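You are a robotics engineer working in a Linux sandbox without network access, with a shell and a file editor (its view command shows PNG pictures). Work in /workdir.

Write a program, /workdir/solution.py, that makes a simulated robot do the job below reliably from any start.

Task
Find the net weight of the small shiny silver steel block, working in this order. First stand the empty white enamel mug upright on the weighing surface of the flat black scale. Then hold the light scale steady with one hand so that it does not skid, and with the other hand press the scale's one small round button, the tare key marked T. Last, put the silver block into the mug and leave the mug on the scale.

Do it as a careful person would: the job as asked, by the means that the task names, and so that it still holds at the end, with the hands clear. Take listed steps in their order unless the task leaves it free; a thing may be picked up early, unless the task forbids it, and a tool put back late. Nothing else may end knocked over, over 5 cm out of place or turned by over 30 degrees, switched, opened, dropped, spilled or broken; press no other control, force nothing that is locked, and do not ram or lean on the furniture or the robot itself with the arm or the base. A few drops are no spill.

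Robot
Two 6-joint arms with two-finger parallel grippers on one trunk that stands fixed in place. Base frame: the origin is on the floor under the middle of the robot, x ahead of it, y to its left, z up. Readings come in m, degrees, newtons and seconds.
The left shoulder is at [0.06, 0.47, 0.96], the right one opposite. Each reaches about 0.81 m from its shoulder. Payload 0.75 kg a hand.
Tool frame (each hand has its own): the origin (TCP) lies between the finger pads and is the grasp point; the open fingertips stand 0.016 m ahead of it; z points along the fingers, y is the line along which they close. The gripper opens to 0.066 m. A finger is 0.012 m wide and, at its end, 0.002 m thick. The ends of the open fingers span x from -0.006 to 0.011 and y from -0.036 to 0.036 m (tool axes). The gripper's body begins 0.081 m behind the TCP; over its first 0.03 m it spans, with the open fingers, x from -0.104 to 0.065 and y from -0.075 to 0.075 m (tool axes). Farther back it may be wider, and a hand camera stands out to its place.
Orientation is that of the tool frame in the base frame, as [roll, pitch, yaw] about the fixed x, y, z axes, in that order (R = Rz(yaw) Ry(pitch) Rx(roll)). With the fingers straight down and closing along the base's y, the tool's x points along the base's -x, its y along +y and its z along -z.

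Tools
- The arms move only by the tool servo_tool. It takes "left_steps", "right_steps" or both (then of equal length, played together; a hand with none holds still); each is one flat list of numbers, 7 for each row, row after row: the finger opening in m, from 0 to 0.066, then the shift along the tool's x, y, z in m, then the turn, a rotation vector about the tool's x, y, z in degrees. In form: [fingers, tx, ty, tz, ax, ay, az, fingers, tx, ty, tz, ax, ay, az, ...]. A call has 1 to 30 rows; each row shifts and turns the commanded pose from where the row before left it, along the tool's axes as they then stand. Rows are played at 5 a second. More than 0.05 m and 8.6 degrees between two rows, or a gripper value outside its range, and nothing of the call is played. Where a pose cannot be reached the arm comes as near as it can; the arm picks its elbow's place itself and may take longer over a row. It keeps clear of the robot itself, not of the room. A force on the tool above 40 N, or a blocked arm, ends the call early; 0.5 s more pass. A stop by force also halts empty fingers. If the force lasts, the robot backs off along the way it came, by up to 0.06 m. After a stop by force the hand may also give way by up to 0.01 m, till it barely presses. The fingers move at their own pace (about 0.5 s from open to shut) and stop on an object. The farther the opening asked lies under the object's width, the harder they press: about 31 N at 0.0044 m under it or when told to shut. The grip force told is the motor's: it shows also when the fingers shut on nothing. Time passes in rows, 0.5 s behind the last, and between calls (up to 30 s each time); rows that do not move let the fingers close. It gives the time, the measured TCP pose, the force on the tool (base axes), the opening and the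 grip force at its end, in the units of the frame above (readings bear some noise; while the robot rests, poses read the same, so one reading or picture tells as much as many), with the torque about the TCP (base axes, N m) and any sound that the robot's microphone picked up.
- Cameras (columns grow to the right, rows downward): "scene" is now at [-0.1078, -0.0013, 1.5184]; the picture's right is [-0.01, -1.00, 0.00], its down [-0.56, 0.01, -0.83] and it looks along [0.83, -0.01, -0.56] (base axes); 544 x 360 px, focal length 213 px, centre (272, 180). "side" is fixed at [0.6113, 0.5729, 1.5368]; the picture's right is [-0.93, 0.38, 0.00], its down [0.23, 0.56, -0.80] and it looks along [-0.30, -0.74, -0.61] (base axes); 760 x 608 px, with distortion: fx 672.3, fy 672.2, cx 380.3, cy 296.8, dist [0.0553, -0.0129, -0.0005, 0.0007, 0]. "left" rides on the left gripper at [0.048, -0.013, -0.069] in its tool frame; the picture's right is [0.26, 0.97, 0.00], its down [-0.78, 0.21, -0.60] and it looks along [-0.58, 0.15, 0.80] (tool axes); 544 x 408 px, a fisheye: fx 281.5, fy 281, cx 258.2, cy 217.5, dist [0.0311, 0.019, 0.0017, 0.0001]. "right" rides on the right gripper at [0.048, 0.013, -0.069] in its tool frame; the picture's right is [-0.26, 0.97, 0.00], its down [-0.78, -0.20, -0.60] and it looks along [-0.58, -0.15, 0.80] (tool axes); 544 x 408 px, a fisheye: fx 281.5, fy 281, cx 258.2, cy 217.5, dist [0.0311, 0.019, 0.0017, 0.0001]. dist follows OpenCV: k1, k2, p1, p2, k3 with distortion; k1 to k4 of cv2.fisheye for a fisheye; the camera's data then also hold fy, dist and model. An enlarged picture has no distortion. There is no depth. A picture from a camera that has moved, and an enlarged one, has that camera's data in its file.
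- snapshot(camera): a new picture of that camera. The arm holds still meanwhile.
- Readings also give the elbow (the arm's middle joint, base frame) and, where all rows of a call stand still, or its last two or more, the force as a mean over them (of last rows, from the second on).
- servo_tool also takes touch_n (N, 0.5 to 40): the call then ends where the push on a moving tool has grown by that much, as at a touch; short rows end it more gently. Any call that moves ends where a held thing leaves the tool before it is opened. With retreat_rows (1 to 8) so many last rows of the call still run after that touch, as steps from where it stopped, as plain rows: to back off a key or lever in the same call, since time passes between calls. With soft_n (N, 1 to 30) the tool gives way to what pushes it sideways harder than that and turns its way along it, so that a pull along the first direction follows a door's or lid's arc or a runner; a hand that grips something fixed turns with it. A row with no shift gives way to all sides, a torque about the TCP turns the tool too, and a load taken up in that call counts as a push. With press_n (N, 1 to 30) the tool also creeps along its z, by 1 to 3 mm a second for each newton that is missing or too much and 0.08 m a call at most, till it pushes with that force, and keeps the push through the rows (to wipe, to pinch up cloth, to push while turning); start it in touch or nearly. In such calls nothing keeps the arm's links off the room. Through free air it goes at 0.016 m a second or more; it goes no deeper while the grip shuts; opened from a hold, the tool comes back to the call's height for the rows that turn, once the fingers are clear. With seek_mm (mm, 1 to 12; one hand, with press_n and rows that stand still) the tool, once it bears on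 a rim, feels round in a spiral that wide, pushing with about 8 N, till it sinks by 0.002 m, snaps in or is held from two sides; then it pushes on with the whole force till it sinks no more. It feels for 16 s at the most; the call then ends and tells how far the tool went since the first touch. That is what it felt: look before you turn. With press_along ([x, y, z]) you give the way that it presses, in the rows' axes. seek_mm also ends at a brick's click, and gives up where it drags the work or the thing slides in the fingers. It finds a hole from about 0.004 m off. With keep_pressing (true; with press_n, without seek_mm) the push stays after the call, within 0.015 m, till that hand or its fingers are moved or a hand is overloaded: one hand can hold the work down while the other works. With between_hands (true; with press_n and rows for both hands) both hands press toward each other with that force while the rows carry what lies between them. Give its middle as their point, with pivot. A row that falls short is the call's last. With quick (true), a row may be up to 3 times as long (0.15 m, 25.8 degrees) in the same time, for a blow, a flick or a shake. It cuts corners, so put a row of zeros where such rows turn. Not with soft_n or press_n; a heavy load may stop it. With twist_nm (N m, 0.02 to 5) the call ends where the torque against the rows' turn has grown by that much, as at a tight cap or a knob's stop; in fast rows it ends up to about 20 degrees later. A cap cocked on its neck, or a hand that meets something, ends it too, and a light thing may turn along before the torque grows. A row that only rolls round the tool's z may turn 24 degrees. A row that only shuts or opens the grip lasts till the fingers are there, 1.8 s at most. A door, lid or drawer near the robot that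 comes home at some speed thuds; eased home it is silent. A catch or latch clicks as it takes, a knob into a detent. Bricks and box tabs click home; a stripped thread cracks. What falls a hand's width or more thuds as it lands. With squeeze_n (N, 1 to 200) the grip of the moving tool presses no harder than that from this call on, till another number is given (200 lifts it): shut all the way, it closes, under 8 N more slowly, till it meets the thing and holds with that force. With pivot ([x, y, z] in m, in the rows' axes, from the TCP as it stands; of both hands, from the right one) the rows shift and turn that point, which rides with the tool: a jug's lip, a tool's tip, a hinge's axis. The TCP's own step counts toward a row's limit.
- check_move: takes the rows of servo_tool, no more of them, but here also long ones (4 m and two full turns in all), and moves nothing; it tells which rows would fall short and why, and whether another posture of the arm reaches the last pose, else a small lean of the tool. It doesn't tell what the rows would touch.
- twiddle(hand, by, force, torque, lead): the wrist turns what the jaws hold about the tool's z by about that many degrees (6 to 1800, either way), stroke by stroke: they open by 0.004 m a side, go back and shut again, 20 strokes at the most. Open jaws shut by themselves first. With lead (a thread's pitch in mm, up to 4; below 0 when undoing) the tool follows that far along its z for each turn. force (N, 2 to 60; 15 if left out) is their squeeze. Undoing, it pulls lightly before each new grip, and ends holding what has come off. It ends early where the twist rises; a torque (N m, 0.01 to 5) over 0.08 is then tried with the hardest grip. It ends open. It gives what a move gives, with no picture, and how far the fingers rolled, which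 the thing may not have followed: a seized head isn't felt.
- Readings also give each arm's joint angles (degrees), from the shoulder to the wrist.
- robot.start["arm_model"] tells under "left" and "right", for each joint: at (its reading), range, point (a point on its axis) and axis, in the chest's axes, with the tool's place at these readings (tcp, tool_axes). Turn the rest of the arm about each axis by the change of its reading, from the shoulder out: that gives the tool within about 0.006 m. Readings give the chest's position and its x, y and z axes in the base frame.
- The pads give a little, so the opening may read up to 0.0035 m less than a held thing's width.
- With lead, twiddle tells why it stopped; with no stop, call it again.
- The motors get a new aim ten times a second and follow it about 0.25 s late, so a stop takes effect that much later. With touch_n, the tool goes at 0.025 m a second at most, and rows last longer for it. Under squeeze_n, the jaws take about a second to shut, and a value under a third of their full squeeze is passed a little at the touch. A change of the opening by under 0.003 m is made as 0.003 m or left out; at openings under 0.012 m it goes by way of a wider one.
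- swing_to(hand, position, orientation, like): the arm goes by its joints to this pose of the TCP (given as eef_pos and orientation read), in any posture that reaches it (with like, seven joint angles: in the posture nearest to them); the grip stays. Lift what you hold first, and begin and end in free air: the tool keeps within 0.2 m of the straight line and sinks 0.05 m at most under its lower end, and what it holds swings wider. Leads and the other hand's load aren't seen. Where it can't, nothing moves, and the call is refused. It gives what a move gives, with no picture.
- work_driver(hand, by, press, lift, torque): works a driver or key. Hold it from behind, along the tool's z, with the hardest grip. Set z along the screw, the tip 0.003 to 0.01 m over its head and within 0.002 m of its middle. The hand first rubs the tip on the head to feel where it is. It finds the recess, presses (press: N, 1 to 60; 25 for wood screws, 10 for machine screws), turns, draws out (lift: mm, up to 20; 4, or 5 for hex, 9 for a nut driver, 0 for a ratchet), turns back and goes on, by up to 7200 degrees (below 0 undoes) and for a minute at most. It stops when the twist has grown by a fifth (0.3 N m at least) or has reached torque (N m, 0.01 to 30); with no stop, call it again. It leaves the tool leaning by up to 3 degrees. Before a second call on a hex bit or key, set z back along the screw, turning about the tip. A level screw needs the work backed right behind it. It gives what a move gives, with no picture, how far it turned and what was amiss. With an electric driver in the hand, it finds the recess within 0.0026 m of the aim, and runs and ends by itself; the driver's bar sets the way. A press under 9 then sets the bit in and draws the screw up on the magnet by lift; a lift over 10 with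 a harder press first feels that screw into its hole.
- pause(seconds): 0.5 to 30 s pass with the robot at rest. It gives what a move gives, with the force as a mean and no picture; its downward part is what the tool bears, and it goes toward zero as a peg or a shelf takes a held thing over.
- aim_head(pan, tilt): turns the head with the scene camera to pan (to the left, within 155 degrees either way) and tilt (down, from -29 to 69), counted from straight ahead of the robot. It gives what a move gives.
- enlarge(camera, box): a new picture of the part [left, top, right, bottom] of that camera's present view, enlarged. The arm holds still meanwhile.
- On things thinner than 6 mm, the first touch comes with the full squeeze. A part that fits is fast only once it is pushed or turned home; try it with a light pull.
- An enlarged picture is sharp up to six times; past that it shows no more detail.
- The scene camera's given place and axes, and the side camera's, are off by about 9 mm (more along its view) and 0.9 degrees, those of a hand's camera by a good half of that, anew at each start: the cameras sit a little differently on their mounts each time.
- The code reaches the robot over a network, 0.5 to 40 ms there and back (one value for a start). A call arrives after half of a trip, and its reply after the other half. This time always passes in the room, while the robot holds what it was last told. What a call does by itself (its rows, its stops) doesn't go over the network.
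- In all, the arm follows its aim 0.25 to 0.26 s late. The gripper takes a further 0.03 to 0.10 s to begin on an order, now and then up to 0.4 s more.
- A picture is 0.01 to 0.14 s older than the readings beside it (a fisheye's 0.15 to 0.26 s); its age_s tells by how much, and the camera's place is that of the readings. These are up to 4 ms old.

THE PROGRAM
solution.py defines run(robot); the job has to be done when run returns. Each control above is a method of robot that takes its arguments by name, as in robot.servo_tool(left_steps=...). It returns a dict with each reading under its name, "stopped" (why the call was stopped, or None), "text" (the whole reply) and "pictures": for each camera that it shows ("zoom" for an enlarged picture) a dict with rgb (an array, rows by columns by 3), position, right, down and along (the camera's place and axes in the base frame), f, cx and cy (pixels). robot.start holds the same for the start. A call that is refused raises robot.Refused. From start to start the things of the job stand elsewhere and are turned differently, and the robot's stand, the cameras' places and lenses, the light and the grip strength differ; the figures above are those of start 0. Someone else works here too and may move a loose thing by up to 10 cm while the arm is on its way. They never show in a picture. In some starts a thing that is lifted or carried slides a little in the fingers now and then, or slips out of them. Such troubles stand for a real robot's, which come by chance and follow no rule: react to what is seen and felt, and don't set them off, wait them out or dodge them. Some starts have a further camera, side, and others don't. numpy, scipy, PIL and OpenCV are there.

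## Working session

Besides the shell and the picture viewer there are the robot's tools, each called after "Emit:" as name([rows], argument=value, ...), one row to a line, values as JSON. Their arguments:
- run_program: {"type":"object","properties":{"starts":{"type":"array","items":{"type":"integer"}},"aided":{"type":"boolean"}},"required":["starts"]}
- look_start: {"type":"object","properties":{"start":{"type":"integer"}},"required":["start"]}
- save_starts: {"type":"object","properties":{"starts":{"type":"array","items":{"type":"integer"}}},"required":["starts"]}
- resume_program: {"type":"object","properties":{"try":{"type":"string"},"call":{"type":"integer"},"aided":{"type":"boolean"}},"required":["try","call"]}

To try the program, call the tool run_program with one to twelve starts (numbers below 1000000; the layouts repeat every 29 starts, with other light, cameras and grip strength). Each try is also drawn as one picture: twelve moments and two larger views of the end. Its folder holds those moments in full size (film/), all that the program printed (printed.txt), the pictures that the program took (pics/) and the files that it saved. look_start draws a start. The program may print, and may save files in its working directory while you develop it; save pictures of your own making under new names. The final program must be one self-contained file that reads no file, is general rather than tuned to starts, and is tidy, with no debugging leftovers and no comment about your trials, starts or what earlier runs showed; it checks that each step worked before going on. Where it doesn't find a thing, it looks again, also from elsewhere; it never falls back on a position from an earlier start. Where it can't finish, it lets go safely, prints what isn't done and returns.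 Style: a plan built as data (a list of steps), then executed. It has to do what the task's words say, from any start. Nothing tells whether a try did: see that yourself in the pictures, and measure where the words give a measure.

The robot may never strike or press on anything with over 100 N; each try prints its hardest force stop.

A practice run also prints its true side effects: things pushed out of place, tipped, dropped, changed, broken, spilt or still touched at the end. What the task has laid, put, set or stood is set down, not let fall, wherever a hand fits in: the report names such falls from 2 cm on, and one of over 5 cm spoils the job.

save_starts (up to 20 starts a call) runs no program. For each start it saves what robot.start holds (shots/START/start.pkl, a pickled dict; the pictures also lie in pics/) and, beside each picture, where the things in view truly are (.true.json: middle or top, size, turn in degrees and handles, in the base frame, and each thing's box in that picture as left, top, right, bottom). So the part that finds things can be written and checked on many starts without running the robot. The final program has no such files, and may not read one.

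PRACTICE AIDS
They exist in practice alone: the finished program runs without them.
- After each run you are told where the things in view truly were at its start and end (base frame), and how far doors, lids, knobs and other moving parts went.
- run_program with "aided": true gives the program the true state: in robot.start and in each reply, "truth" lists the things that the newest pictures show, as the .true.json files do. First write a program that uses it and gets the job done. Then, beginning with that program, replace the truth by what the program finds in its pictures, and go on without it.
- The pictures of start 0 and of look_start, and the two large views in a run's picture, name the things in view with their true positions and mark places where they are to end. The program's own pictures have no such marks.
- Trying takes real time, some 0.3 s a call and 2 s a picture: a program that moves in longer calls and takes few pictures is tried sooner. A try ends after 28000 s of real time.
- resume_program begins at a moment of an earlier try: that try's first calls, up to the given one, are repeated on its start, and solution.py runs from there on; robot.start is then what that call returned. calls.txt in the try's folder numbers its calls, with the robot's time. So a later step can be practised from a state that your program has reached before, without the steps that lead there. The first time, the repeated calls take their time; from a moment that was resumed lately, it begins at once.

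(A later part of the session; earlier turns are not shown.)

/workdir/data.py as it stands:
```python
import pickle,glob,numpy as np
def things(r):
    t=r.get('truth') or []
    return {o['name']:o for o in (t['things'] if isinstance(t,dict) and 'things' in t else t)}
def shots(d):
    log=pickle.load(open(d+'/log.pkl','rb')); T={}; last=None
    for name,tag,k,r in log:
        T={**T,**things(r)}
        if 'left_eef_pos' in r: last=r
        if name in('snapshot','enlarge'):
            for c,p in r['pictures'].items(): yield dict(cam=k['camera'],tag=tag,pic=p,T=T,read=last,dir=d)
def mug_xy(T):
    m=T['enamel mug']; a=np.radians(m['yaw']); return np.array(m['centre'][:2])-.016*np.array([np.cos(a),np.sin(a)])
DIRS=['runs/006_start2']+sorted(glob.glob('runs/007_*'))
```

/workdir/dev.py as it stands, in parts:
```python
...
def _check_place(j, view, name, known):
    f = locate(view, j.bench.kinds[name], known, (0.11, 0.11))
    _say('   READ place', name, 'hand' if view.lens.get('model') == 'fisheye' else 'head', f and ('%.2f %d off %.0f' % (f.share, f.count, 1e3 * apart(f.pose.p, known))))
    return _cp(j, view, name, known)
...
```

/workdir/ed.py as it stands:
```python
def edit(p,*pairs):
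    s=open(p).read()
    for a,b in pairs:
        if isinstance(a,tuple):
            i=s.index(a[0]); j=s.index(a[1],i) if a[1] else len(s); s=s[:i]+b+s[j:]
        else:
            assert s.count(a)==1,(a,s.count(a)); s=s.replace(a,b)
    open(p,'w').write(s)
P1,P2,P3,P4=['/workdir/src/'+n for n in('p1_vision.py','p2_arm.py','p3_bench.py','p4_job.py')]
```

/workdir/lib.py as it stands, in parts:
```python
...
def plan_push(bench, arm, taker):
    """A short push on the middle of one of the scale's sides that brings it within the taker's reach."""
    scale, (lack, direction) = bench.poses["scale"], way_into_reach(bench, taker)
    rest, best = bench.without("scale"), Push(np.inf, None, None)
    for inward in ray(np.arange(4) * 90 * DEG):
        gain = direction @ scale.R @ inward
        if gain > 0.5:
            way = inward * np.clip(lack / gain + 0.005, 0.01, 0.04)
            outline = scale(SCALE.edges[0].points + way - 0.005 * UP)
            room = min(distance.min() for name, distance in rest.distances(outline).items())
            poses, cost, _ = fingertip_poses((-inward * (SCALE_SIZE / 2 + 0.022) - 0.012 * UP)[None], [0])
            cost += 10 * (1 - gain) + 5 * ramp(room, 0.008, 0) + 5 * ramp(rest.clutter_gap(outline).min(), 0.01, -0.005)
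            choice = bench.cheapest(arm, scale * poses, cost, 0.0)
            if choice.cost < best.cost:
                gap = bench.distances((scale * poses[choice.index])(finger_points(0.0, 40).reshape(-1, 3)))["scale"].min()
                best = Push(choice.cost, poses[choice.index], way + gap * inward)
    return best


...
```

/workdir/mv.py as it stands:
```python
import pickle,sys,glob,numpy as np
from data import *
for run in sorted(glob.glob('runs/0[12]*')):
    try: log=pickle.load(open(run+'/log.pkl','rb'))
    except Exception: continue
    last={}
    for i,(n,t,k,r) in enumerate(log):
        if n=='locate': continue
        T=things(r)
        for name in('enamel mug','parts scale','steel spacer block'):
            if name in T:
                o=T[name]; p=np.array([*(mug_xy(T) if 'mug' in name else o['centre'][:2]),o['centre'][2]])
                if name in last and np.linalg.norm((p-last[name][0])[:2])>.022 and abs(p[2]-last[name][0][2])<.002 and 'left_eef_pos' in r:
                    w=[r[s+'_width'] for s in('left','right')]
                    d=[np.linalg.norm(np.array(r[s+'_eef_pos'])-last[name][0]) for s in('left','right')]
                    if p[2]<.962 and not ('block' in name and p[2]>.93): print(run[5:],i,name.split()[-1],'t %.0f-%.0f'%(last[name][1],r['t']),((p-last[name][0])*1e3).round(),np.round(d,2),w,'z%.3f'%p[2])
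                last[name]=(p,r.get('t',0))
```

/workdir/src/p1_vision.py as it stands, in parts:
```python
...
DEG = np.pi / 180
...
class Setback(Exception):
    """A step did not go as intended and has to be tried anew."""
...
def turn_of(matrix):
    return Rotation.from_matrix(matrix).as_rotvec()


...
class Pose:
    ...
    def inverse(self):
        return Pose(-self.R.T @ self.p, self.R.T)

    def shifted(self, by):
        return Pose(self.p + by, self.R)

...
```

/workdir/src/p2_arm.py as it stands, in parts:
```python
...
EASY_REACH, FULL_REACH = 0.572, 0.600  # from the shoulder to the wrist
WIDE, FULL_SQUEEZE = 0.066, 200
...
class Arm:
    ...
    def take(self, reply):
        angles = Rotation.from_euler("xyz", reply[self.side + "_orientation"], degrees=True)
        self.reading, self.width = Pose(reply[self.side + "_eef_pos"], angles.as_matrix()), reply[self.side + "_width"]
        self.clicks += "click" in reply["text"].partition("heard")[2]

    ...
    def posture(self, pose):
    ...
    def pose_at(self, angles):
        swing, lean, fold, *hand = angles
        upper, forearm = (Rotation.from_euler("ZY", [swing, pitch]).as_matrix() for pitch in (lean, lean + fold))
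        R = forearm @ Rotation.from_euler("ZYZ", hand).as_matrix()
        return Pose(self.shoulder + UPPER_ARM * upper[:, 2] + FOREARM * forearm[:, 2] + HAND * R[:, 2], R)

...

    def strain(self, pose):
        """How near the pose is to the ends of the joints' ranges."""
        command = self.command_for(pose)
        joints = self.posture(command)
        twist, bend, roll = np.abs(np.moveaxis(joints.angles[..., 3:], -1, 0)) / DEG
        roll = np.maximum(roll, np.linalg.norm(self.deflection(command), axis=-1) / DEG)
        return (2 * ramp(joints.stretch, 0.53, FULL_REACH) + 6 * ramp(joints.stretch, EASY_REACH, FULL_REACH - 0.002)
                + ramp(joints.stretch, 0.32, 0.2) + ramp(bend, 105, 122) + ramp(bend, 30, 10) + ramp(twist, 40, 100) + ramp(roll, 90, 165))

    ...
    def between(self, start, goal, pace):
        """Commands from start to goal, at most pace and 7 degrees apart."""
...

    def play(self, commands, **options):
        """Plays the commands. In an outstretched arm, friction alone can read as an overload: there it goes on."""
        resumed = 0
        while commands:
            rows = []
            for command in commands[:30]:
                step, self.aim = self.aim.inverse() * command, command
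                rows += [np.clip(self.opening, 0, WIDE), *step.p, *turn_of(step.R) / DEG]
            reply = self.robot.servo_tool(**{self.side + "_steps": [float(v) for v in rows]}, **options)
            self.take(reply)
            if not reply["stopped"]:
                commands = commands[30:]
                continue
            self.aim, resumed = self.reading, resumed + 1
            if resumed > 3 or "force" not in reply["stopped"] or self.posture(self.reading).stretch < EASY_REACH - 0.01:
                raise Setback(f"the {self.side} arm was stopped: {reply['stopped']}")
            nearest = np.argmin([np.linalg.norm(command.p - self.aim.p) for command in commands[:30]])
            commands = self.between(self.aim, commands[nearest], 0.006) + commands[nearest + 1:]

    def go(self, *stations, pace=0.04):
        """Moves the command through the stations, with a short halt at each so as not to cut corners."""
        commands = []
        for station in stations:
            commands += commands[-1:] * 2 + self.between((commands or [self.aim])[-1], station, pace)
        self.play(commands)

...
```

```bash
cd /workdir && python3 - <<'E'
from ed import *
edit(P2,
(('    def play(self','    def go(self'),'''    def joint_by_joint(self, goal):
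        """Commands to the goal in which the shoulder and the elbow first both lift and then both lower."""
        start = self.posture(self.aim)
        now, end = start.angles[1:3], self.posture(goal).angles[1:3]
        top, slack = np.minimum(now, end), np.array([2, 0.7]) * DEG
        stations, commands = [now, now - slack, top - slack, top, end], []
        for first, last in zip(stations, stations[1:]):
            for joints in [*np.linspace(first, last, int(np.abs(last - first).max() / DEG) + 2)[1:], last, last]:
                wrist = self.posture(self.pose_at([start.angles[0], *joints, *start.angles[3:]])).wrist
                commands.append(self.aim.shifted(wrist - start.wrist))
        return commands + self.between(commands[-1], goal, 0.02)

    def play(self, commands, **options):
        """Plays the commands.

        Where the shoulder and the elbow of an outstretched arm turn against each other, their friction can read as
        an overload; the arm then goes on joint by joint.
        """
        stops = 0
        while commands:
            rows = []
            for command in commands[:30]:
                step, self.aim = self.aim.inverse() * command, command
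                rows += [np.clip(self.opening, 0, WIDE), *step.p, *turn_of(step.R) / DEG]
            reply = self.robot.servo_tool(**{self.side + "_steps": [float(v) for v in rows]}, **options)
            self.take(reply)
            if not reply["stopped"]:
                commands = commands[30:]
                continue
            self.aim, stops = self.reading, stops + 1
            if stops > 2 or "force" not in reply["stopped"] or not self.outstretched(self.reading):
                raise Setback(f"the {self.side} arm was stopped: {reply['stopped']}")
            nearest = np.argmin([np.linalg.norm(command.p - self.aim.p) for command in commands[:30]])
            goal, *rest = list(dropwhile(self.outstretched, commands[nearest + 1:])) or commands[-1:]
            commands = self.joint_by_joint(goal) + rest

'''),
('''    def strain(self, pose):''','''    def outstretched(self, pose):
        return self.posture(pose).stretch > EASY_REACH - 0.027

    def strain(self, pose):'''))
edit(P3,('lack / gain + 0.005','lack / gain + 0.015'))
E
./mk dev; ./sm 026 | cut -c1-700; for s in 176 177 165 150; do echo $s; grep 'READ place' runs/026_start$s/notes.txt | sed -E 's/ +/ /g; s/READ place//' | tr '\n' ';'; echo; done; python3 mv.py 2>/dev/null | tail -12
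```

```text
1543 lib.py
== runs/026_start150 198 calls
193 194.6 READ weigh 0;262 274.2 READ weigh 140;
== runs/026_start151 167 calls
157 153.6 READ weigh 0;222 219.7 READ weigh 140;
== runs/026_start155 333 calls
155 143.6 !! servo_tool stopped in row 3 (right hand): the force on the tool passed its limit at 40 ;156 145.8 !! servo_tool stopped in row 9 (right hand): the force on the tool passed its limit at 40 ;157 147.7 !! servo_tool stopped in row 7 (right hand): the force on the tool passed its limit at 40 ;158 149.6 !! servo_tool stopped in row 7 (right hand): the force on the tool passed its limit at 40 ;158 149.6 SETBACK the right arm was stopped: stopped in row 7 (right hand): the force on the tool pa;163 156.0 !! servo_tool stopped in row 3 (right hand): the force on the tool passed its limit at 40 ;164 157.8 !! servo_tool stopped in row 7 (right hand): the force on the tool passed its limit 
== runs/026_start165 159 calls
140 140.4 READ weigh 0;208 213.6 READ weigh 140;
== runs/026_start174 195 calls
176 178.7 READ weigh 0;206 214.5 !! servo_tool stopped in row 6 (left hand): the held thing left the tool; the commanded po;206 214.5 SETBACK the left arm was stopped: stopped in row 6 (left hand): the held thing left the to;215 221.5 READ weigh 0;267 272.9 READ weigh 140;
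== runs/026_start175 146 calls
132 130.9 READ weigh 0;195 202.3 READ weigh 140;
== runs/026_start176 204 calls
 26 20.2 SETBACK the mug has been moved; 60 59.6 SETBACK the mug is not well in the fingers; 61 60.4 !! servo_tool stopped in row 1 (right hand): the held thing left the tool; the commanded po; 61 60.4 SETBACK the right arm was stopped: stopped in row 1 (right hand): the held thing left the t;190 180.0 READ weigh 0;222 215.3 !! servo_tool stopped in row 5 (left hand): the held thing left the tool; the commanded po;222 215.3 SETBACK the left arm was stopped: stopped in row 5 (left hand): the held thing left the to;231 222.0 READ weigh 0;287 278.6 READ weigh 140;
== runs/026_start177 203 calls
 27 30.4 MEASURE r mug FAILED; 27 30.4 SETBACK the mug is not where it was;208 222.0 READ weigh 0;272 293.6 READ weigh 140;
176
105 98.2  scale head 0.99 193 off 2;139 133.5  mug hand 1.00 88 off 2;142 133.5  mug head 1.00 48 off 0;149 136.4  mug head 1.00 30 off 0;162 147.4  mug head 1.00 27 off 1;213 205.2  mug head 1.00 45 off 0;250 246.2  mug head 1.00 46 off 0;
177
 64 71.7  scale head 1.00 213 off 1;107 121.3  scale head 1.00 103 off 3;144 164.9  mug head 1.00 88 off 1;151 167.4  mug head 1.00 88 off 1;163 178.5  mug hand None;166 178.5  mug head 1.00 88 off 1;172 181.4  mug hand None;175 181.4  mug head 1.00 88 off 1;236 259.6  mug head 1.00 88 off 1;
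165
 39 38.0  scale head 1.00 137 off 1; 74 78.1  mug head 1.00 88 off 1; 96 102.0  mug hand 1.00 20 off 1; 99 102.0  mug head 1.00 88 off 1;105 104.9  mug hand None;108 104.9  mug head 1.00 37 off 1;167 174.7  mug head None;
150
 20 14.9  mug hand None; 23 14.9  mug head 1.00 88 off 1; 30 17.8  mug head 1.00 88 off 1; 79 72.0  scale head 0.99 138 off 2;118 118.5  mug head 1.00 88 off 1;141 144.8  mug hand None;144 144.8  mug head 1.00 68 off 0;150 147.5  mug hand None;153 147.5  mug head None;221 229.9  mug head 1.00 27 off 2;
024_start141 61 mug t 59-60 [-9. 53.  0.] [0.12 0.72] [0.0655, 0.0661] z0.958
024_start142 176 block t 213-214 [ 46. -49.   0.] [0.06 0.69] [0.0655, 0.0659] z0.907
025_start150 197 mug t 221-222 [-26. -52.   0.] [0.09 0.83] [0.0661, 0.0661] z0.958
025_start152 90 mug t 103-104 [29.  7.  0.] [0.39 0.14] [0.066, 0.0658] z0.958
025_start155 216 block t 250-251 [ -9. -64.  -1.] [0.06 0.64] [0.0658, 0.0661] z0.907
025_start160 22 mug t 26-27 [-41.  44.   0.] [0.67 0.08] [0.0661, 0.0661] z0.940
025_start165 61 mug t 64-65 [ 28. -35.   0.] [0.09 0.76] [0.0659, 0.066] z0.958
025_start170 22 mug t 17-18 [-29.  48.   0.] [0.09 0.5 ] [0.066, 0.066] z0.940
025_start170 23 mug t 18-19 [-16.  27.   0.] [0.1  0.53] [0.066, 0.066] z0.940
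026_start176 21 mug t 18-19 [ 21. -24.   0.] [0.08 0.41] [0.0659, 0.0659] z0.940
026_start177 22 mug t 28-29 [-25. -56.   0.] [0.65 0.09] [0.066, 0.066] z0.940
026_start177 23 mug t 29-30 [-13. -29.   0.] [0.69 0.08] [0.066, 0.066] z0.940
```

Emit:
run_program(starts=[155,39,178,179,180,181,182,183], aided=true)

```text
start 155: the program ran to its end; ended at 212 s after 156 calls; force stops 0; side effects: none; picture: runs/027_start155/film.png
truly, at the start (base frame, m): enamel mug middle [0.429, -0.018, 0.94], turned -54.0 degrees; parts scale pan top [0.524, 0.265, 0.918], turned -105.0 degrees; parts scale middle [0.507, 0.27, 0.909], turned -105.0 degrees; hydraulic shop press middle [-2.18, -0.37, 0.765], turned 90.0 degrees; parts scale tare button middle [0.41, 0.239, 0.919], slid to -0.0 (shut 0.0, open 0.002); steel spacer block middle [0.327, 0.115, 0.907], turned 71.0 degrees; wire splice with sleeve middle [0.4, -0.45, 0.907], turned 100.0 degrees; tapper spindle middle [0.46, -0.71, 1.06], slid to 0.0 (shut 0.0, open 0.012); tinned lug on a board middle [0.4, -0.27, 0.911], turned -90.0 degrees; tapper crank middle [0.46, -0.769, 1.151], turned to 0.0 degrees (shut 0.0, open 4320.0); solder spool middle [0.5, -0.303, 0.914], turned -90.0 degrees; dial gauge plunger middle [0.55, -0.19, 1.054], slid to -0.0 (shut 0.0, open 0.03); marker drawer middle [0.476, -0.548, 0.765], slid to 0.0 (shut 0.0, open 0.328); finishing rag middle [0.533, 0.464, 0.902], its own corners [[0.613, 0.428, 0.901], [0.609, 0.428, 0.903], [0.46, 0.431, 0.901], [0.457, 0.434, 0.901]], 55% lying open; dial gauge stand middle [0.563, -0.19, 0.995], turned -90.0 degrees
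truly, at the end (base frame, m): enamel mug middle [0.531, 0.244, 0.958], turned 23.0 degrees; parts scale pan top [0.517, 0.233, 0.918], turned -105.0 degrees; parts scale middle [0.5, 0.238, 0.909], turned -105.0 degrees; hydraulic shop press middle [-2.18, -0.37, 0.765], turned 90.0 degrees; parts scale tare button middle [0.403, 0.207, 0.919], slid to -0.0 (shut 0.0, open 0.002); steel spacer block middle [0.524, 0.237, 0.929], turned 170.0 degrees; wire splice with sleeve middle [0.4, -0.45, 0.907], turned 100.0 degrees; powder coated bracket middle [0.34, 0.65, 0.917], turned 100.0 degrees; tinned lug on a board middle [0.4, -0.27, 0.911], turned -90.0 degrees; tapper crank middle [0.46, -0.769, 1.151], turned to 0.0 degrees (shut 0.0, open 4320.0); finishing rag middle [0.533, 0.464, 0.902], its own corners [[0.613, 0.428, 0.901], [0.609, 0.428, 0.903], [0.46, 0.431, 0.901], [0.457, 0.434, 0.901]], 55% lying open; gummed carburetor middle [0.42, 0.75, 0.926], turned 105.0 degrees; solder spool middle [0.5, -0.303, 0.914], turned -90.0 degrees; dial gauge plunger middle [0.55, -0.19, 1.054], slid to -0.0 (shut 0.0, open 0.03)
truly, parts that move: parts scale tare button slides from 0 (shut) to 2 (open) mm: -0 at the start, -0 to 2 on the way, -0 at the end; tapper spindle slides from 0 (shut) to 12 (open) mm: 0 at the start, 0 to 0 on the way, 0 at the end; tapper crank turns from 0 (shut) to 4320 (open) degrees: 0 at the start, 0 to 0 on the way, 0 at the end; dial gauge plunger slides from 0 (shut) to 30 (open) mm: -0 at the start, -0 to -0 on the way, -0 at the end; marker drawer slides from 0 (shut) to 328 (open) mm: 0 at the start, 0 to 0 on the way, 0 at the end; paint shaker switch turns from 0 (shut) to 50 (open) degrees: -0 at the start, -0 to -0 on the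 way, -0 at the end; paint shaker cradle turns from -40 (shut) to 40 (open) degrees: -40 at the start, -40 to -40 on the way, -40 at the end; ultrasonic cleaner switch turns from 0 (shut) to 50 (open) degrees: -0 at the start, -0 to -0 on the way, -0 at the end
Done; the display shows a net weight of 140 g.

start 39: the program ran to its end; ended at 219 s after 159 calls; force stops 1, the hardest at 40 N; side effects: none; picture: runs/027_start39/film.png
truly, at the start (base frame, m): enamel mug middle [0.429, -0.018, 0.94], turned -54.0 degrees; parts scale pan top [0.524, 0.265, 0.918], turned -105.0 degrees; parts scale middle [0.507, 0.27, 0.909], turned -105.0 degrees; parts scale tare button middle [0.41, 0.239, 0.919], slid to -0.0 (shut 0.0, open 0.002); steel spacer block middle [0.327, 0.115, 0.907], turned 71.0 degrees; wire splice with sleeve middle [0.4, -0.45, 0.907], turned 100.0 degrees; tapper spindle middle [0.46, -0.71, 1.06], slid to 0.0 (shut 0.0, open 0.012); tinned lug on a board middle [0.4, -0.27, 0.911], turned -90.0 degrees; tapper crank middle [0.46, -0.769, 1.151], turned to 0.0 degrees (shut 0.0, open 4320.0); solder spool middle [0.5, -0.303, 0.914], turned -90.0 degrees; dial gauge plunger middle [0.55, -0.19, 1.054], slid to -0.0 (shut 0.0, open 0.03); finishing rag middle [0.533, 0.464, 0.902], its own corners [[0.613, 0.428, 0.901], [0.609, 0.428, 0.903], [0.46, 0.431, 0.901], [0.457, 0.434, 0.901]], 55% lying open; marker drawer middle [0.476, -0.548, 0.765], slid to 0.0 (shut 0.0, open 0.328); dial gauge stand middle [0.563, -0.19, 0.995], turned -90.0 degrees; powder coated bracket middle [0.34, 0.65, 0.917], turned 100.0 degrees
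truly, at the end (base frame, m): enamel mug middle [0.473, 0.252, 0.958], turned -76.0 degrees; parts scale pan top [0.469, 0.267, 0.918], turned -104.0 degrees; parts scale middle [0.452, 0.271, 0.909], turned -104.0 degrees; parts scale tare button middle [0.355, 0.238, 0.919], slid to -0.0 (shut 0.0, open 0.002); steel spacer block middle [0.473, 0.267, 0.929], turned -170.0 degrees; wire splice with sleeve middle [0.4, -0.45, 0.907], turned 100.0 degrees; powder coated bracket middle [0.34, 0.65, 0.917], turned 100.0 degrees; tinned lug on a board middle [0.4, -0.27, 0.911], turned -90.0 degrees; tapper crank middle [0.46, -0.769, 1.151], turned to 0.0 degrees (shut 0.0, open 4320.0); finishing rag middle [0.533, 0.464, 0.902], its own corners [[0.613, 0.428, 0.901], [0.609, 0.428, 0.903], [0.46, 0.431, 0.901], [0.457, 0.434, 0.901]], 55% lying open; gummed carburetor middle [0.42, 0.75, 0.926], turned 105.0 degrees; solder spool middle [0.5, -0.303, 0.914], turned -90.0 degrees; dial gauge plunger middle [0.55, -0.19, 1.054], slid to -0.0 (shut 0.0, open 0.03)
truly, parts that move: parts scale tare button slides from 0 (shut) to 2 (open) mm: -0 at the start, -0 to 1.2 on the way, -0 at the end; tapper spindle slides from 0 (shut) to 12 (open) mm: 0 at the start, 0 to 0 on the way, 0 at the end; tapper crank turns from 0 (shut) to 4320 (open) degrees: 0 at the start, 0 to 0 on the way, 0 at the end; dial gauge plunger slides from 0 (shut) to 30 (open) mm: -0 at the start, -0 to -0 on the way, -0 at the end; marker drawer slides from 0 (shut) to 328 (open) mm: 0 at the start, 0 to 0 on the way, 0 at the end; paint shaker switch turns from 0 (shut) to 50 (open) degrees: -0 at the start, -0 to -0 on the way, -0 at the end; paint shaker cradle turns from -40 (shut) to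 40 (open) degrees: -40 at the start, -40 to -40 on the way, -40 at the end; ultrasonic cleaner switch turns from 0 (shut) to 50 (open) degrees: -0 at the start, -0 to -0 on the way, -0 at the end
Trying to have the scale within reach of both hands: the scale is not where it was
Done; the display shows a net weight of 140 g.

start 178: the program ran to its end; ended at 197 s after 142 calls; force stops 1, the hardest at 40 N; side effects: none; picture: runs/027_start178/film.png
truly, at the start (base frame, m): enamel mug middle [0.407, -0.09, 0.94], turned 138.0 degrees; parts scale pan top [0.472, 0.112, 0.918], turned -173.0 degrees; parts scale middle [0.47, 0.13, 0.909], turned -173.0 degrees; parts scale tare button middle [0.405, 0.209, 0.919], slid to -0.0 (shut 0.0, open 0.002); steel spacer block middle [0.339, 0.158, 0.907], turned 97.0 degrees; tinned lug on a board middle [0.4, -0.42, 0.911], turned -90.0 degrees; wire splice with sleeve middle [0.4, -0.6, 0.907], turned 100.0 degrees; dial gauge plunger middle [0.55, -0.34, 1.054], slid to -0.0 (shut 0.0, open 0.03); solder spool middle [0.5, -0.453, 0.914], turned -90.0 degrees; dial gauge stand middle [0.563, -0.34, 0.995], turned -90.0 degrees; finishing rag middle [0.533, 0.314, 0.902], its own corners [[0.613, 0.278, 0.901], [0.609, 0.278, 0.903], [0.46, 0.281, 0.901], [0.457, 0.284, 0.901]], 55% lying open; powder coated bracket middle [0.34, 0.5, 0.917], turned 100.0 degrees; tapper spindle middle [0.46, -0.86, 1.06], slid to 0.0 (shut 0.0, open 0.012); tape drawer middle [0.476, 0.252, 0.765], slid to 0.0 (shut 0.0, open 0.328)
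truly, at the end (base frame, m): enamel mug middle [0.457, 0.114, 0.958], turned -151.0 degrees; parts scale pan top [0.473, 0.113, 0.918], turned -173.0 degrees; parts scale middle [0.471, 0.131, 0.909], turned -173.0 degrees; parts scale tare button middle [0.406, 0.21, 0.919], slid to -0.0 (shut 0.0, open 0.002); steel spacer block middle [0.477, 0.116, 0.937], turned -131.0 degrees; powder coated bracket middle [0.34, 0.5, 0.917], turned 100.0 degrees; tinned lug on a board middle [0.4, -0.42, 0.911], turned -90.0 degrees; gummed carburetor middle [0.42, 0.6, 0.926], turned 105.0 degrees; wire splice with sleeve middle [0.4, -0.6, 0.907], turned 100.0 degrees; dial gauge plunger middle [0.55, -0.34, 1.054], slid to -0.0 (shut 0.0, open 0.03); solder spool middle [0.5, -0.453, 0.914], turned -90.0 degrees; dial gauge stand middle [0.563, -0.34, 0.995], turned -90.0 degrees; finishing rag middle [0.533, 0.314, 0.902], its own corners [[0.613, 0.278, 0.901], [0.609, 0.278, 0.903], [0.46, 0.281, 0.901], [0.457, 0.284, 0.901]], 55% lying open
truly, parts that move: parts scale tare button slides from 0 (shut) to 2 (open) mm: -0 at the start, -0 to 1.8 on the way, -0 at the end; dial gauge plunger slides from 0 (shut) to 30 (open) mm: -0 at the start, -0 to -0 on the way, -0 at the end; tapper spindle slides from 0 (shut) to 12 (open) mm: 0 at the start, 0 to 0 on the way, 0 at the end; tape drawer slides from 0 (shut) to 328 (open) mm: 0 at the start, 0 to 0 on the way, 0 at the end; paint shaker switch turns from 0 (shut) to 50 (open) degrees: -0 at the start, -0 to -0 on the way, -0 at the end; paint shaker cradle turns from -40 (shut) to 40 (open) degrees: -40 at the start, -40 to -40 on the way, -40 at the end; ultrasonic cleaner switch turns from 0 (shut) to 50 (open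) degrees: -0 at the start, -0 to -0 on the way, -0 at the end; screwdriver drawer slides from 0 (shut) to 328 (open) mm: -0 at the start, -0 to -0 on the way, -0 at the end
Trying to stand the mug on the scale: the left arm was stopped: stopped in row 1 (left hand): the force on the tool passed its limit at 40 N (the readings are from after the stop); the commanded pose is now the measured one
Done; the display shows a net weight of 140 g.

start 179: the program ran to its end; ended at 481 s after 331 calls; force stops 0; side effects: none; picture: runs/027_start179/film.png
truly, at the start (base frame, m): enamel mug middle [0.436, 0.097, 0.94], turned 95.0 degrees; parts scale pan top [0.549, 0.311, 0.918], turned -3.0 degrees; parts scale middle [0.548, 0.293, 0.909], turned -3.0 degrees; parts scale tare button middle [0.598, 0.204, 0.919], slid to -0.0 (shut 0.0, open 0.002); steel spacer block middle [0.311, 0.262, 0.907], turned 94.0 degrees; wire splice with sleeve middle [0.4, -0.45, 0.907], turned 100.0 degrees; tinned lug on a board middle [0.4, -0.27, 0.911], turned -90.0 degrees; tapper crank middle [0.46, -0.769, 1.151], turned to 0.0 degrees (shut 0.0, open 4320.0); solder spool middle [0.5, -0.303, 0.914], turned -90.0 degrees; dial gauge plunger middle [0.55, -0.19, 1.054], slid to -0.0 (shut 0.0, open 0.03); finishing rag middle [0.533, 0.464, 0.902], its own corners [[0.613, 0.428, 0.901], [0.609, 0.428, 0.903], [0.46, 0.431, 0.901], [0.457, 0.434, 0.901]], 55% lying open; powder coated bracket middle [0.34, 0.65, 0.917], turned 100.0 degrees; marker drawer middle [0.476, -0.548, 0.765], slid to 0.0 (shut 0.0, open 0.328); dial gauge stand middle [0.563, -0.19, 0.995], turned -90.0 degrees
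truly, at the end (base frame, m): enamel mug middle [0.528, 0.296, 0.958], turned 131.0 degrees; parts scale pan top [0.547, 0.271, 0.918], turned -3.0 degrees; parts scale middle [0.546, 0.253, 0.909], turned -3.0 degrees; hydraulic shop press middle [-2.18, -0.37, 0.765], turned 90.0 degrees; parts scale tare button middle [0.597, 0.164, 0.919], slid to -0.0 (shut 0.0, open 0.002); steel spacer block middle [0.54, 0.282, 0.929], turned 163.0 degrees; wire splice with sleeve middle [0.4, -0.45, 0.907], turned 100.0 degrees; powder coated bracket middle [0.34, 0.65, 0.917], turned 100.0 degrees; tinned lug on a board middle [0.4, -0.27, 0.911], turned -90.0 degrees; tapper crank middle [0.46, -0.769, 1.151], turned to 0.0 degrees (shut 0.0, open 4320.0); finishing rag middle [0.532, 0.458, 0.902], its own corners [[0.612, 0.418, 0.901], [0.608, 0.418, 0.903], [0.451, 0.432, 0.902], [0.456, 0.429, 0.901]], 52% lying open; gummed carburetor middle [0.42, 0.75, 0.926], turned 105.0 degrees; solder spool middle [0.5, -0.303, 0.914], turned -90.0 degrees; dial gauge plunger middle [0.55, -0.19, 1.054], slid to -0.0 (shut 0.0, open 0.03)
truly, parts that move: parts scale tare button slides from 0 (shut) to 2 (open) mm: -0 at the start, -0 to 2 on the way, -0 at the end; tapper crank turns from 0 (shut) to 4320 (open) degrees: 0 at the start, 0 to 0 on the way, 0 at the end; dial gauge plunger slides from 0 (shut) to 30 (open) mm: -0 at the start, -0 to -0 on the way, -0 at the end; marker drawer slides from 0 (shut) to 328 (open) mm: 0 at the start, 0 to 0 on the way, 0 at the end; tapper spindle slides from 0 (shut) to 12 (open) mm: 0 at the start, 0 to 0 on the way, 0 at the end; paint shaker switch turns from 0 (shut) to 50 (open) degrees: -0 at the start, -0 to -0 on the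 way, -0 at the end; paint shaker cradle turns from -40 (shut) to 40 (open) degrees: -40 at the start, -40 to -40 on the way, -40 at the end; ultrasonic cleaner switch turns from 0 (shut) to 50 (open) degrees: -0 at the start, -0 to -0 on the way, -0 at the end
Trying to put the block into the mug: the left arm was stopped: stopped in row 12 (left hand): the held thing left the tool; the commanded pose is now the measured one
Trying to put the block into the mug: the block is not where it was
Trying to put the block into the mug: the block is not where it was
Trying to put the block into the mug: the block is not where it was
Trying to put the block into the mug: the block is not where it was
Trying to put the block into the mug: the block is not where it was
Done; the display shows a net weight of 140 g.

start 180: the program ran to its end; ended at 213 s after 151 calls; force stops 0; side effects: none; picture: runs/027_start180/film.png
truly, at the start (base frame, m): enamel mug middle [0.42, 0.021, 0.94], turned 148.0 degrees; parts scale pan top [0.534, 0.258, 0.918], turned -2.0 degrees; parts scale middle [0.533, 0.24, 0.909], turned -2.0 degrees; hydraulic shop press middle [-2.18, -0.37, 0.765], turned 90.0 degrees; parts scale tare button middle [0.586, 0.152, 0.919], slid to -0.0 (shut 0.0, open 0.002); steel spacer block middle [0.303, 0.291, 0.907], turned 59.0 degrees; wire splice with sleeve middle [0.4, -0.45, 0.907], turned 100.0 degrees; tapper spindle middle [0.46, -0.71, 1.06], slid to 0.0 (shut 0.0, open 0.012); tinned lug on a board middle [0.4, -0.27, 0.911], turned -90.0 degrees; tapper crank middle [0.46, -0.769, 1.151], turned to 0.0 degrees (shut 0.0, open 4320.0); solder spool middle [0.5, -0.303, 0.914], turned -90.0 degrees; dial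 gauge plunger middle [0.55, -0.19, 1.054], slid to -0.0 (shut 0.0, open 0.03); finishing rag middle [0.533, 0.464, 0.902], its own corners [[0.613, 0.428, 0.901], [0.609, 0.428, 0.903], [0.46, 0.431, 0.901], [0.457, 0.434, 0.901]], 55% lying open; powder coated bracket middle [0.34, 0.65, 0.917], turned 100.0 degrees; marker drawer middle [0.476, -0.548, 0.765], slid to 0.0 (shut 0.0, open 0.328); dial gauge stand middle [0.563, -0.19, 0.995], turned -90.0 degrees
truly, at the end (base frame, m): enamel mug middle [0.525, 0.28, 0.958], turned 127.0 degrees; parts scale pan top [0.534, 0.258, 0.918], turned -2.0 degrees; parts scale middle [0.533, 0.24, 0.909], turned -2.0 degrees; hydraulic shop press middle [-2.18, -0.37, 0.765], turned 90.0 degrees; parts scale tare button middle [0.586, 0.152, 0.919], slid to -0.0 (shut 0.0, open 0.002); steel spacer block middle [0.546, 0.265, 0.929], turned 163.0 degrees; wire splice with sleeve middle [0.4, -0.45, 0.907], turned 100.0 degrees; powder coated bracket middle [0.34, 0.65, 0.917], turned 100.0 degrees; tapper spindle middle [0.46, -0.71, 1.06], slid to 0.0 (shut 0.0, open 0.012); tinned lug on a board middle [0.4, -0.27, 0.911], turned -90.0 degrees; finishing rag middle [0.533, 0.464, 0.902], its own corners [[0.613, 0.428, 0.901], [0.609, 0.428, 0.903], [0.46, 0.431, 0.901], [0.457, 0.434, 0.901]], 55% lying open; gummed carburetor middle [0.42, 0.75, 0.926], turned 105.0 degrees; solder spool middle [0.5, -0.303, 0.914], turned -90.0 degrees; dial gauge plunger middle [0.55, -0.19, 1.054], slid to -0.0 (shut 0.0, open 0.03)
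truly, parts that move: parts scale tare button slides from 0 (shut) to 2 (open) mm: -0 at the start, -0 to 1.4 on the way, -0 at the end; tapper spindle slides from 0 (shut) to 12 (open) mm: 0 at the start, 0 to 0 on the way, 0 at the end; tapper crank turns from 0 (shut) to 4320 (open) degrees: 0 at the start, 0 to 0 on the way, 0 at the end; dial gauge plunger slides from 0 (shut) to 30 (open) mm: -0 at the start, -0 to -0 on the way, -0 at the end; marker drawer slides from 0 (shut) to 328 (open) mm: 0 at the start, 0 to 0 on the way, 0 at the end; paint shaker switch turns from 0 (shut) to 50 (open) degrees: -0 at the start, -0 to -0 on the way, -0 at the end; paint shaker cradle turns from -40 (shut) to 40 (open) degrees: -40 at the start, -40 to -40 on the way, -40 at the end; tape drawer slides from 0 (shut) to 328 (open) mm: 0 at the start, 0 to 0 on the way, 0 at the end
Done; the display shows a net weight of 140 g.

start 181: the program ran to its end; ended at 272 s after 204 calls; force stops 0; side effects: none; picture: runs/027_start181/film.png
truly, at the start (base frame, m): enamel mug middle [0.434, -0.121, 0.94], turned 57.0 degrees; parts scale pan top [0.427, 0.19, 0.918], turned 76.0 degrees; parts scale middle [0.445, 0.186, 0.909], turned 76.0 degrees; hydraulic shop press middle [-2.18, -0.471, 0.765], turned 90.0 degrees; parts scale tare button middle [0.541, 0.219, 0.919], slid to -0.0 (shut 0.0, open 0.002); steel spacer block middle [0.368, 0.021, 0.907], turned -51.0 degrees; dial gauge plunger middle [0.55, -0.29, 1.054], slid to -0.0 (shut 0.0, open 0.03); tinned lug on a board middle [0.4, -0.37, 0.911], turned -90.0 degrees; dial gauge stand middle [0.563, -0.29, 0.995], turned -90.0 degrees; soldering iron lead middle [0.624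, -0.144, 0.906]; solder spool middle [0.5, -0.402, 0.914], turned -90.0 degrees; finishing rag middle [0.533, 0.364, 0.902], its own corners [[0.613, 0.329, 0.901], [0.609, 0.329, 0.903], [0.46, 0.331, 0.901], [0.457, 0.334, 0.901]], 55% lying open
truly, at the end (base frame, m): enamel mug middle [0.405, 0.194, 0.958], turned 98.0 degrees; parts scale pan top [0.427, 0.19, 0.918], turned 76.0 degrees; parts scale middle [0.445, 0.186, 0.909], turned 76.0 degrees; hydraulic shop press middle [-2.18, -0.471, 0.765], turned 90.0 degrees; parts scale tare button middle [0.541, 0.219, 0.919], slid to -0.0 (shut 0.0, open 0.002); steel spacer block middle [0.406, 0.179, 0.929], turned -49.0 degrees; powder coated bracket middle [0.34, 0.55, 0.917], turned 100.0 degrees; wire splice with sleeve middle [0.4, -0.55, 0.907], turned 100.0 degrees; tinned lug on a board middle [0.4, -0.37, 0.911], turned -90.0 degrees; gummed carburetor middle [0.42, 0.65, 0.926], turned 105.0 degrees; solder spool middle [0.5, -0.402, 0.914], turned -90.0 degrees; dial gauge plunger middle [0.55, -0.29, 1.054], slid to -0.0 (shut 0.0, open 0.03); finishing rag middle [0.533, 0.364, 0.902], its own corners [[0.613, 0.329, 0.901], [0.609, 0.329, 0.903], [0.46, 0.331, 0.901], [0.457, 0.334, 0.901]], 55% lying open; tapper spindle middle [0.46, -0.81, 1.06], slid to 0.0 (shut 0.0, open 0.012); dial gauge stand middle [0.563, -0.29, 0.995], turned -90.0 degrees; tapper crank middle [0.46, -0.869, 1.151], turned to 0.0 degrees (shut 0.0, open 4320.0)
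truly, parts that move: parts scale tare button slides from 0 (shut) to 2 (open) mm: -0 at the start, -0 to 1.7 on the way, -0 at the end; dial gauge plunger slides from 0 (shut) to 30 (open) mm: -0 at the start, -0 to -0 on the way, -0 at the end; tapper crank turns from 0 (shut) to 4320 (open) degrees: 0 at the start, 0 to 0 on the way, 0 at the end; paint shaker switch turns from 0 (shut) to 50 (open) degrees: -0 at the start, -0 to -0 on the way, -0 at the end; tape drawer slides from 0 (shut) to 328 (open) mm: 0 at the start, 0 to 0 on the way, 0 at the end; screwdriver drawer slides from 0 (shut) to 328 (open) mm: -0 at the start, -0 to -0 on the way, -0 at the end; paint shaker cradle turns from -40 (shut) to 40 (open) degrees: -40 at the start, -40 to -40 on the way, -40 at the end; soldering station dial turns from 0 (shut) to 200 (open) degrees: 0 at the start, 0 to 0 on the way, 0 at the end
Done; the display shows a net weight of 140 g.

start 182: the program ran to its end; ended at 342 s after 239 calls; force stops 0; side effects: none; picture: runs/027_start182/film.png
truly, at the start (base frame, m): enamel mug middle [0.405, -0.138, 0.94], turned -168.0 degrees; parts scale pan top [0.495, 0.119, 0.918], turned 116.0 degrees; parts scale middle [0.511, 0.127, 0.909], turned 116.0 degrees; hydraulic shop press middle [-2.18, -0.52, 0.765], turned 90.0 degrees; parts scale tare button middle [0.564, 0.214, 0.919], slid to -0.0 (shut 0.0, open 0.002); steel spacer block middle [0.297, 0.106, 0.907], turned 81.0 degrees; tinned lug on a board middle [0.4, -0.42, 0.911], turned -90.0 degrees; dial gauge plunger middle [0.55, -0.34, 1.054], slid to -0.0 (shut 0.0, open 0.03); wire splice with sleeve middle [0.4, -0.6, 0.907], turned 100.0 degrees; solder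 spool middle [0.5, -0.453, 0.914], turned -90.0 degrees; dial gauge stand middle [0.563, -0.34, 0.995], turned -90.0 degrees; finishing rag middle [0.533, 0.314, 0.902], its own corners [[0.613, 0.278, 0.901], [0.609, 0.278, 0.903], [0.46, 0.281, 0.901], [0.457, 0.284, 0.901]], 55% lying open; tapper spindle middle [0.46, -0.86, 1.06], slid to 0.0 (shut 0.0, open 0.012)
truly, at the end (base frame, m): enamel mug middle [0.488, 0.119, 0.958], turned 143.0 degrees; parts scale pan top [0.496, 0.119, 0.918], turned 117.0 degrees; parts scale middle [0.513, 0.127, 0.909], turned 117.0 degrees; hydraulic shop press middle [-2.18, -0.52, 0.765], turned 90.0 degrees; parts scale tare button middle [0.564, 0.215, 0.919], slid to -0.0 (shut 0.0, open 0.002); steel spacer block middle [0.512, 0.098, 0.943], turned -39.0 degrees; powder coated bracket middle [0.34, 0.5, 0.917], turned 100.0 degrees; tinned lug on a board middle [0.4, -0.42, 0.911], turned -90.0 degrees; gummed carburetor middle [0.42, 0.6, 0.926], turned 105.0 degrees; wire splice with sleeve middle [0.4, -0.6, 0.907], turned 100.0 degrees; dial gauge plunger middle [0.55, -0.34, 1.054], slid to -0.0 (shut 0.0, open 0.03); solder spool middle [0.5, -0.453, 0.914], turned -90.0 degrees; dial gauge stand middle [0.563, -0.34, 0.995], turned -90.0 degrees; finishing rag middle [0.533, 0.314, 0.902], its own corners [[0.613, 0.278, 0.901], [0.609, 0.278, 0.903], [0.46, 0.281, 0.901], [0.457, 0.284, 0.901]], 55% lying open
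truly, parts that move: parts scale tare button slides from 0 (shut) to 2 (open) mm: -0 at the start, -0 to 2 on the way, -0 at the end; dial gauge plunger slides from 0 (shut) to 30 (open) mm: -0 at the start, -0 to -0 on the way, -0 at the end; tapper spindle slides from 0 (shut) to 12 (open) mm: 0 at the start, 0 to 0 on the way, 0 at the end; paint shaker switch turns from 0 (shut) to 50 (open) degrees: -0 at the start, -0 to -0 on the way, -0 at the end; paint shaker cradle turns from -40 (shut) to 40 (open) degrees: -40 at the start, -40 to -40 on the way, -40 at the end; screwdriver drawer slides from 0 (shut) to 328 (open) mm: -0 at the start, -0 to -0 on the way, -0 at the end; soldering station dial turns from 0 (shut) to 200 (open) degrees: 0 at the start, 0 to 0 on the way, 0 at the end; tape drawer slides from 0 (shut) to 328 (open) mm: 0 at the start, 0 to 0 on the way, 0 at the end
Trying to stand the mug on the scale: the mug is not where it was
Done; the display shows a net weight of 140 g.

start 183: the program ran to its end; ended at 263 s after 192 calls; force stops 0; side effects: none; picture: runs/027_start183/film.png
truly, at the start (base frame, m): enamel mug middle [0.505, -0.089, 0.94], turned 74.0 degrees; parts scale pan top [0.575, 0.107, 0.918], turned 97.0 degrees; parts scale middle [0.593, 0.109, 0.909], turned 97.0 degrees; parts scale tare button middle [0.672, 0.174, 0.919], slid to -0.0 (shut 0.0, open 0.002); steel spacer block middle [0.425, 0.223, 0.907], turned -9.0 degrees; wire splice with sleeve middle [0.5, -0.55, 0.907], turned 100.0 degrees; tinned lug on a board middle [0.5, -0.37, 0.911], turned -90.0 degrees; solder spool middle [0.6, -0.403, 0.914], turned -90.0 degrees; dial gauge plunger middle [0.65, -0.29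, 1.054], slid to -0.0 (shut 0.0, open 0.03); tapper spindle middle [0.56, -0.81, 1.06], slid to 0.0 (shut 0.0, open 0.012)
truly, at the end (base frame, m): enamel mug middle [0.555, 0.111, 0.958], turned 107.0 degrees; parts scale pan top [0.575, 0.108, 0.918], turned 97.0 degrees; parts scale middle [0.593, 0.11, 0.909], turned 97.0 degrees; parts scale tare button middle [0.672, 0.174, 0.919], slid to -0.0 (shut 0.0, open 0.002); steel spacer block middle [0.571, 0.085, 0.942], turned 141.0 degrees; powder coated bracket middle [0.44, 0.55, 0.917], turned 100.0 degrees; wire splice with sleeve middle [0.5, -0.55, 0.907], turned 100.0 degrees; tinned lug on a board middle [0.5, -0.37, 0.911], turned -90.0 degrees; gummed carburetor middle [0.52, 0.65, 0.926], turned 105.0 degrees; solder spool middle [0.6, -0.403, 0.914], turned -90.0 degrees
truly, parts that move: parts scale tare button slides from 0 (shut) to 2 (open) mm: -0 at the start, -0 to 0.9 on the way, -0 at the end; dial gauge plunger slides from 0 (shut) to 30 (open) mm: -0 at the start, -0 to -0 on the way, -0 at the end; tapper spindle slides from 0 (shut) to 12 (open) mm: 0 at the start, 0 to 0 on the way, 0 at the end; paint shaker switch turns from 0 (shut) to 50 (open) degrees: -0 at the start, -0 to -0 on the way, -0 at the end; screwdriver drawer slides from 0 (shut) to 328 (open) mm: -0 at the start, -0 to -0 on the way, -0 at the end; soldering station dial turns from 0 (shut) to 200 (open) degrees: 0 at the start, 0 to 0 on the way, 0 at the end; tape drawer slides from 0 (shut) to 328 (open) mm: 0 at the start, 0 to 0 on the way, 0 at the end; paint shaker cradle turns from -40 (shut) to 40 (open) degrees: -40 at the start, -40 to -40 on the way, -40 at the end
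Done; the display shows a net weight of 140 g.
```

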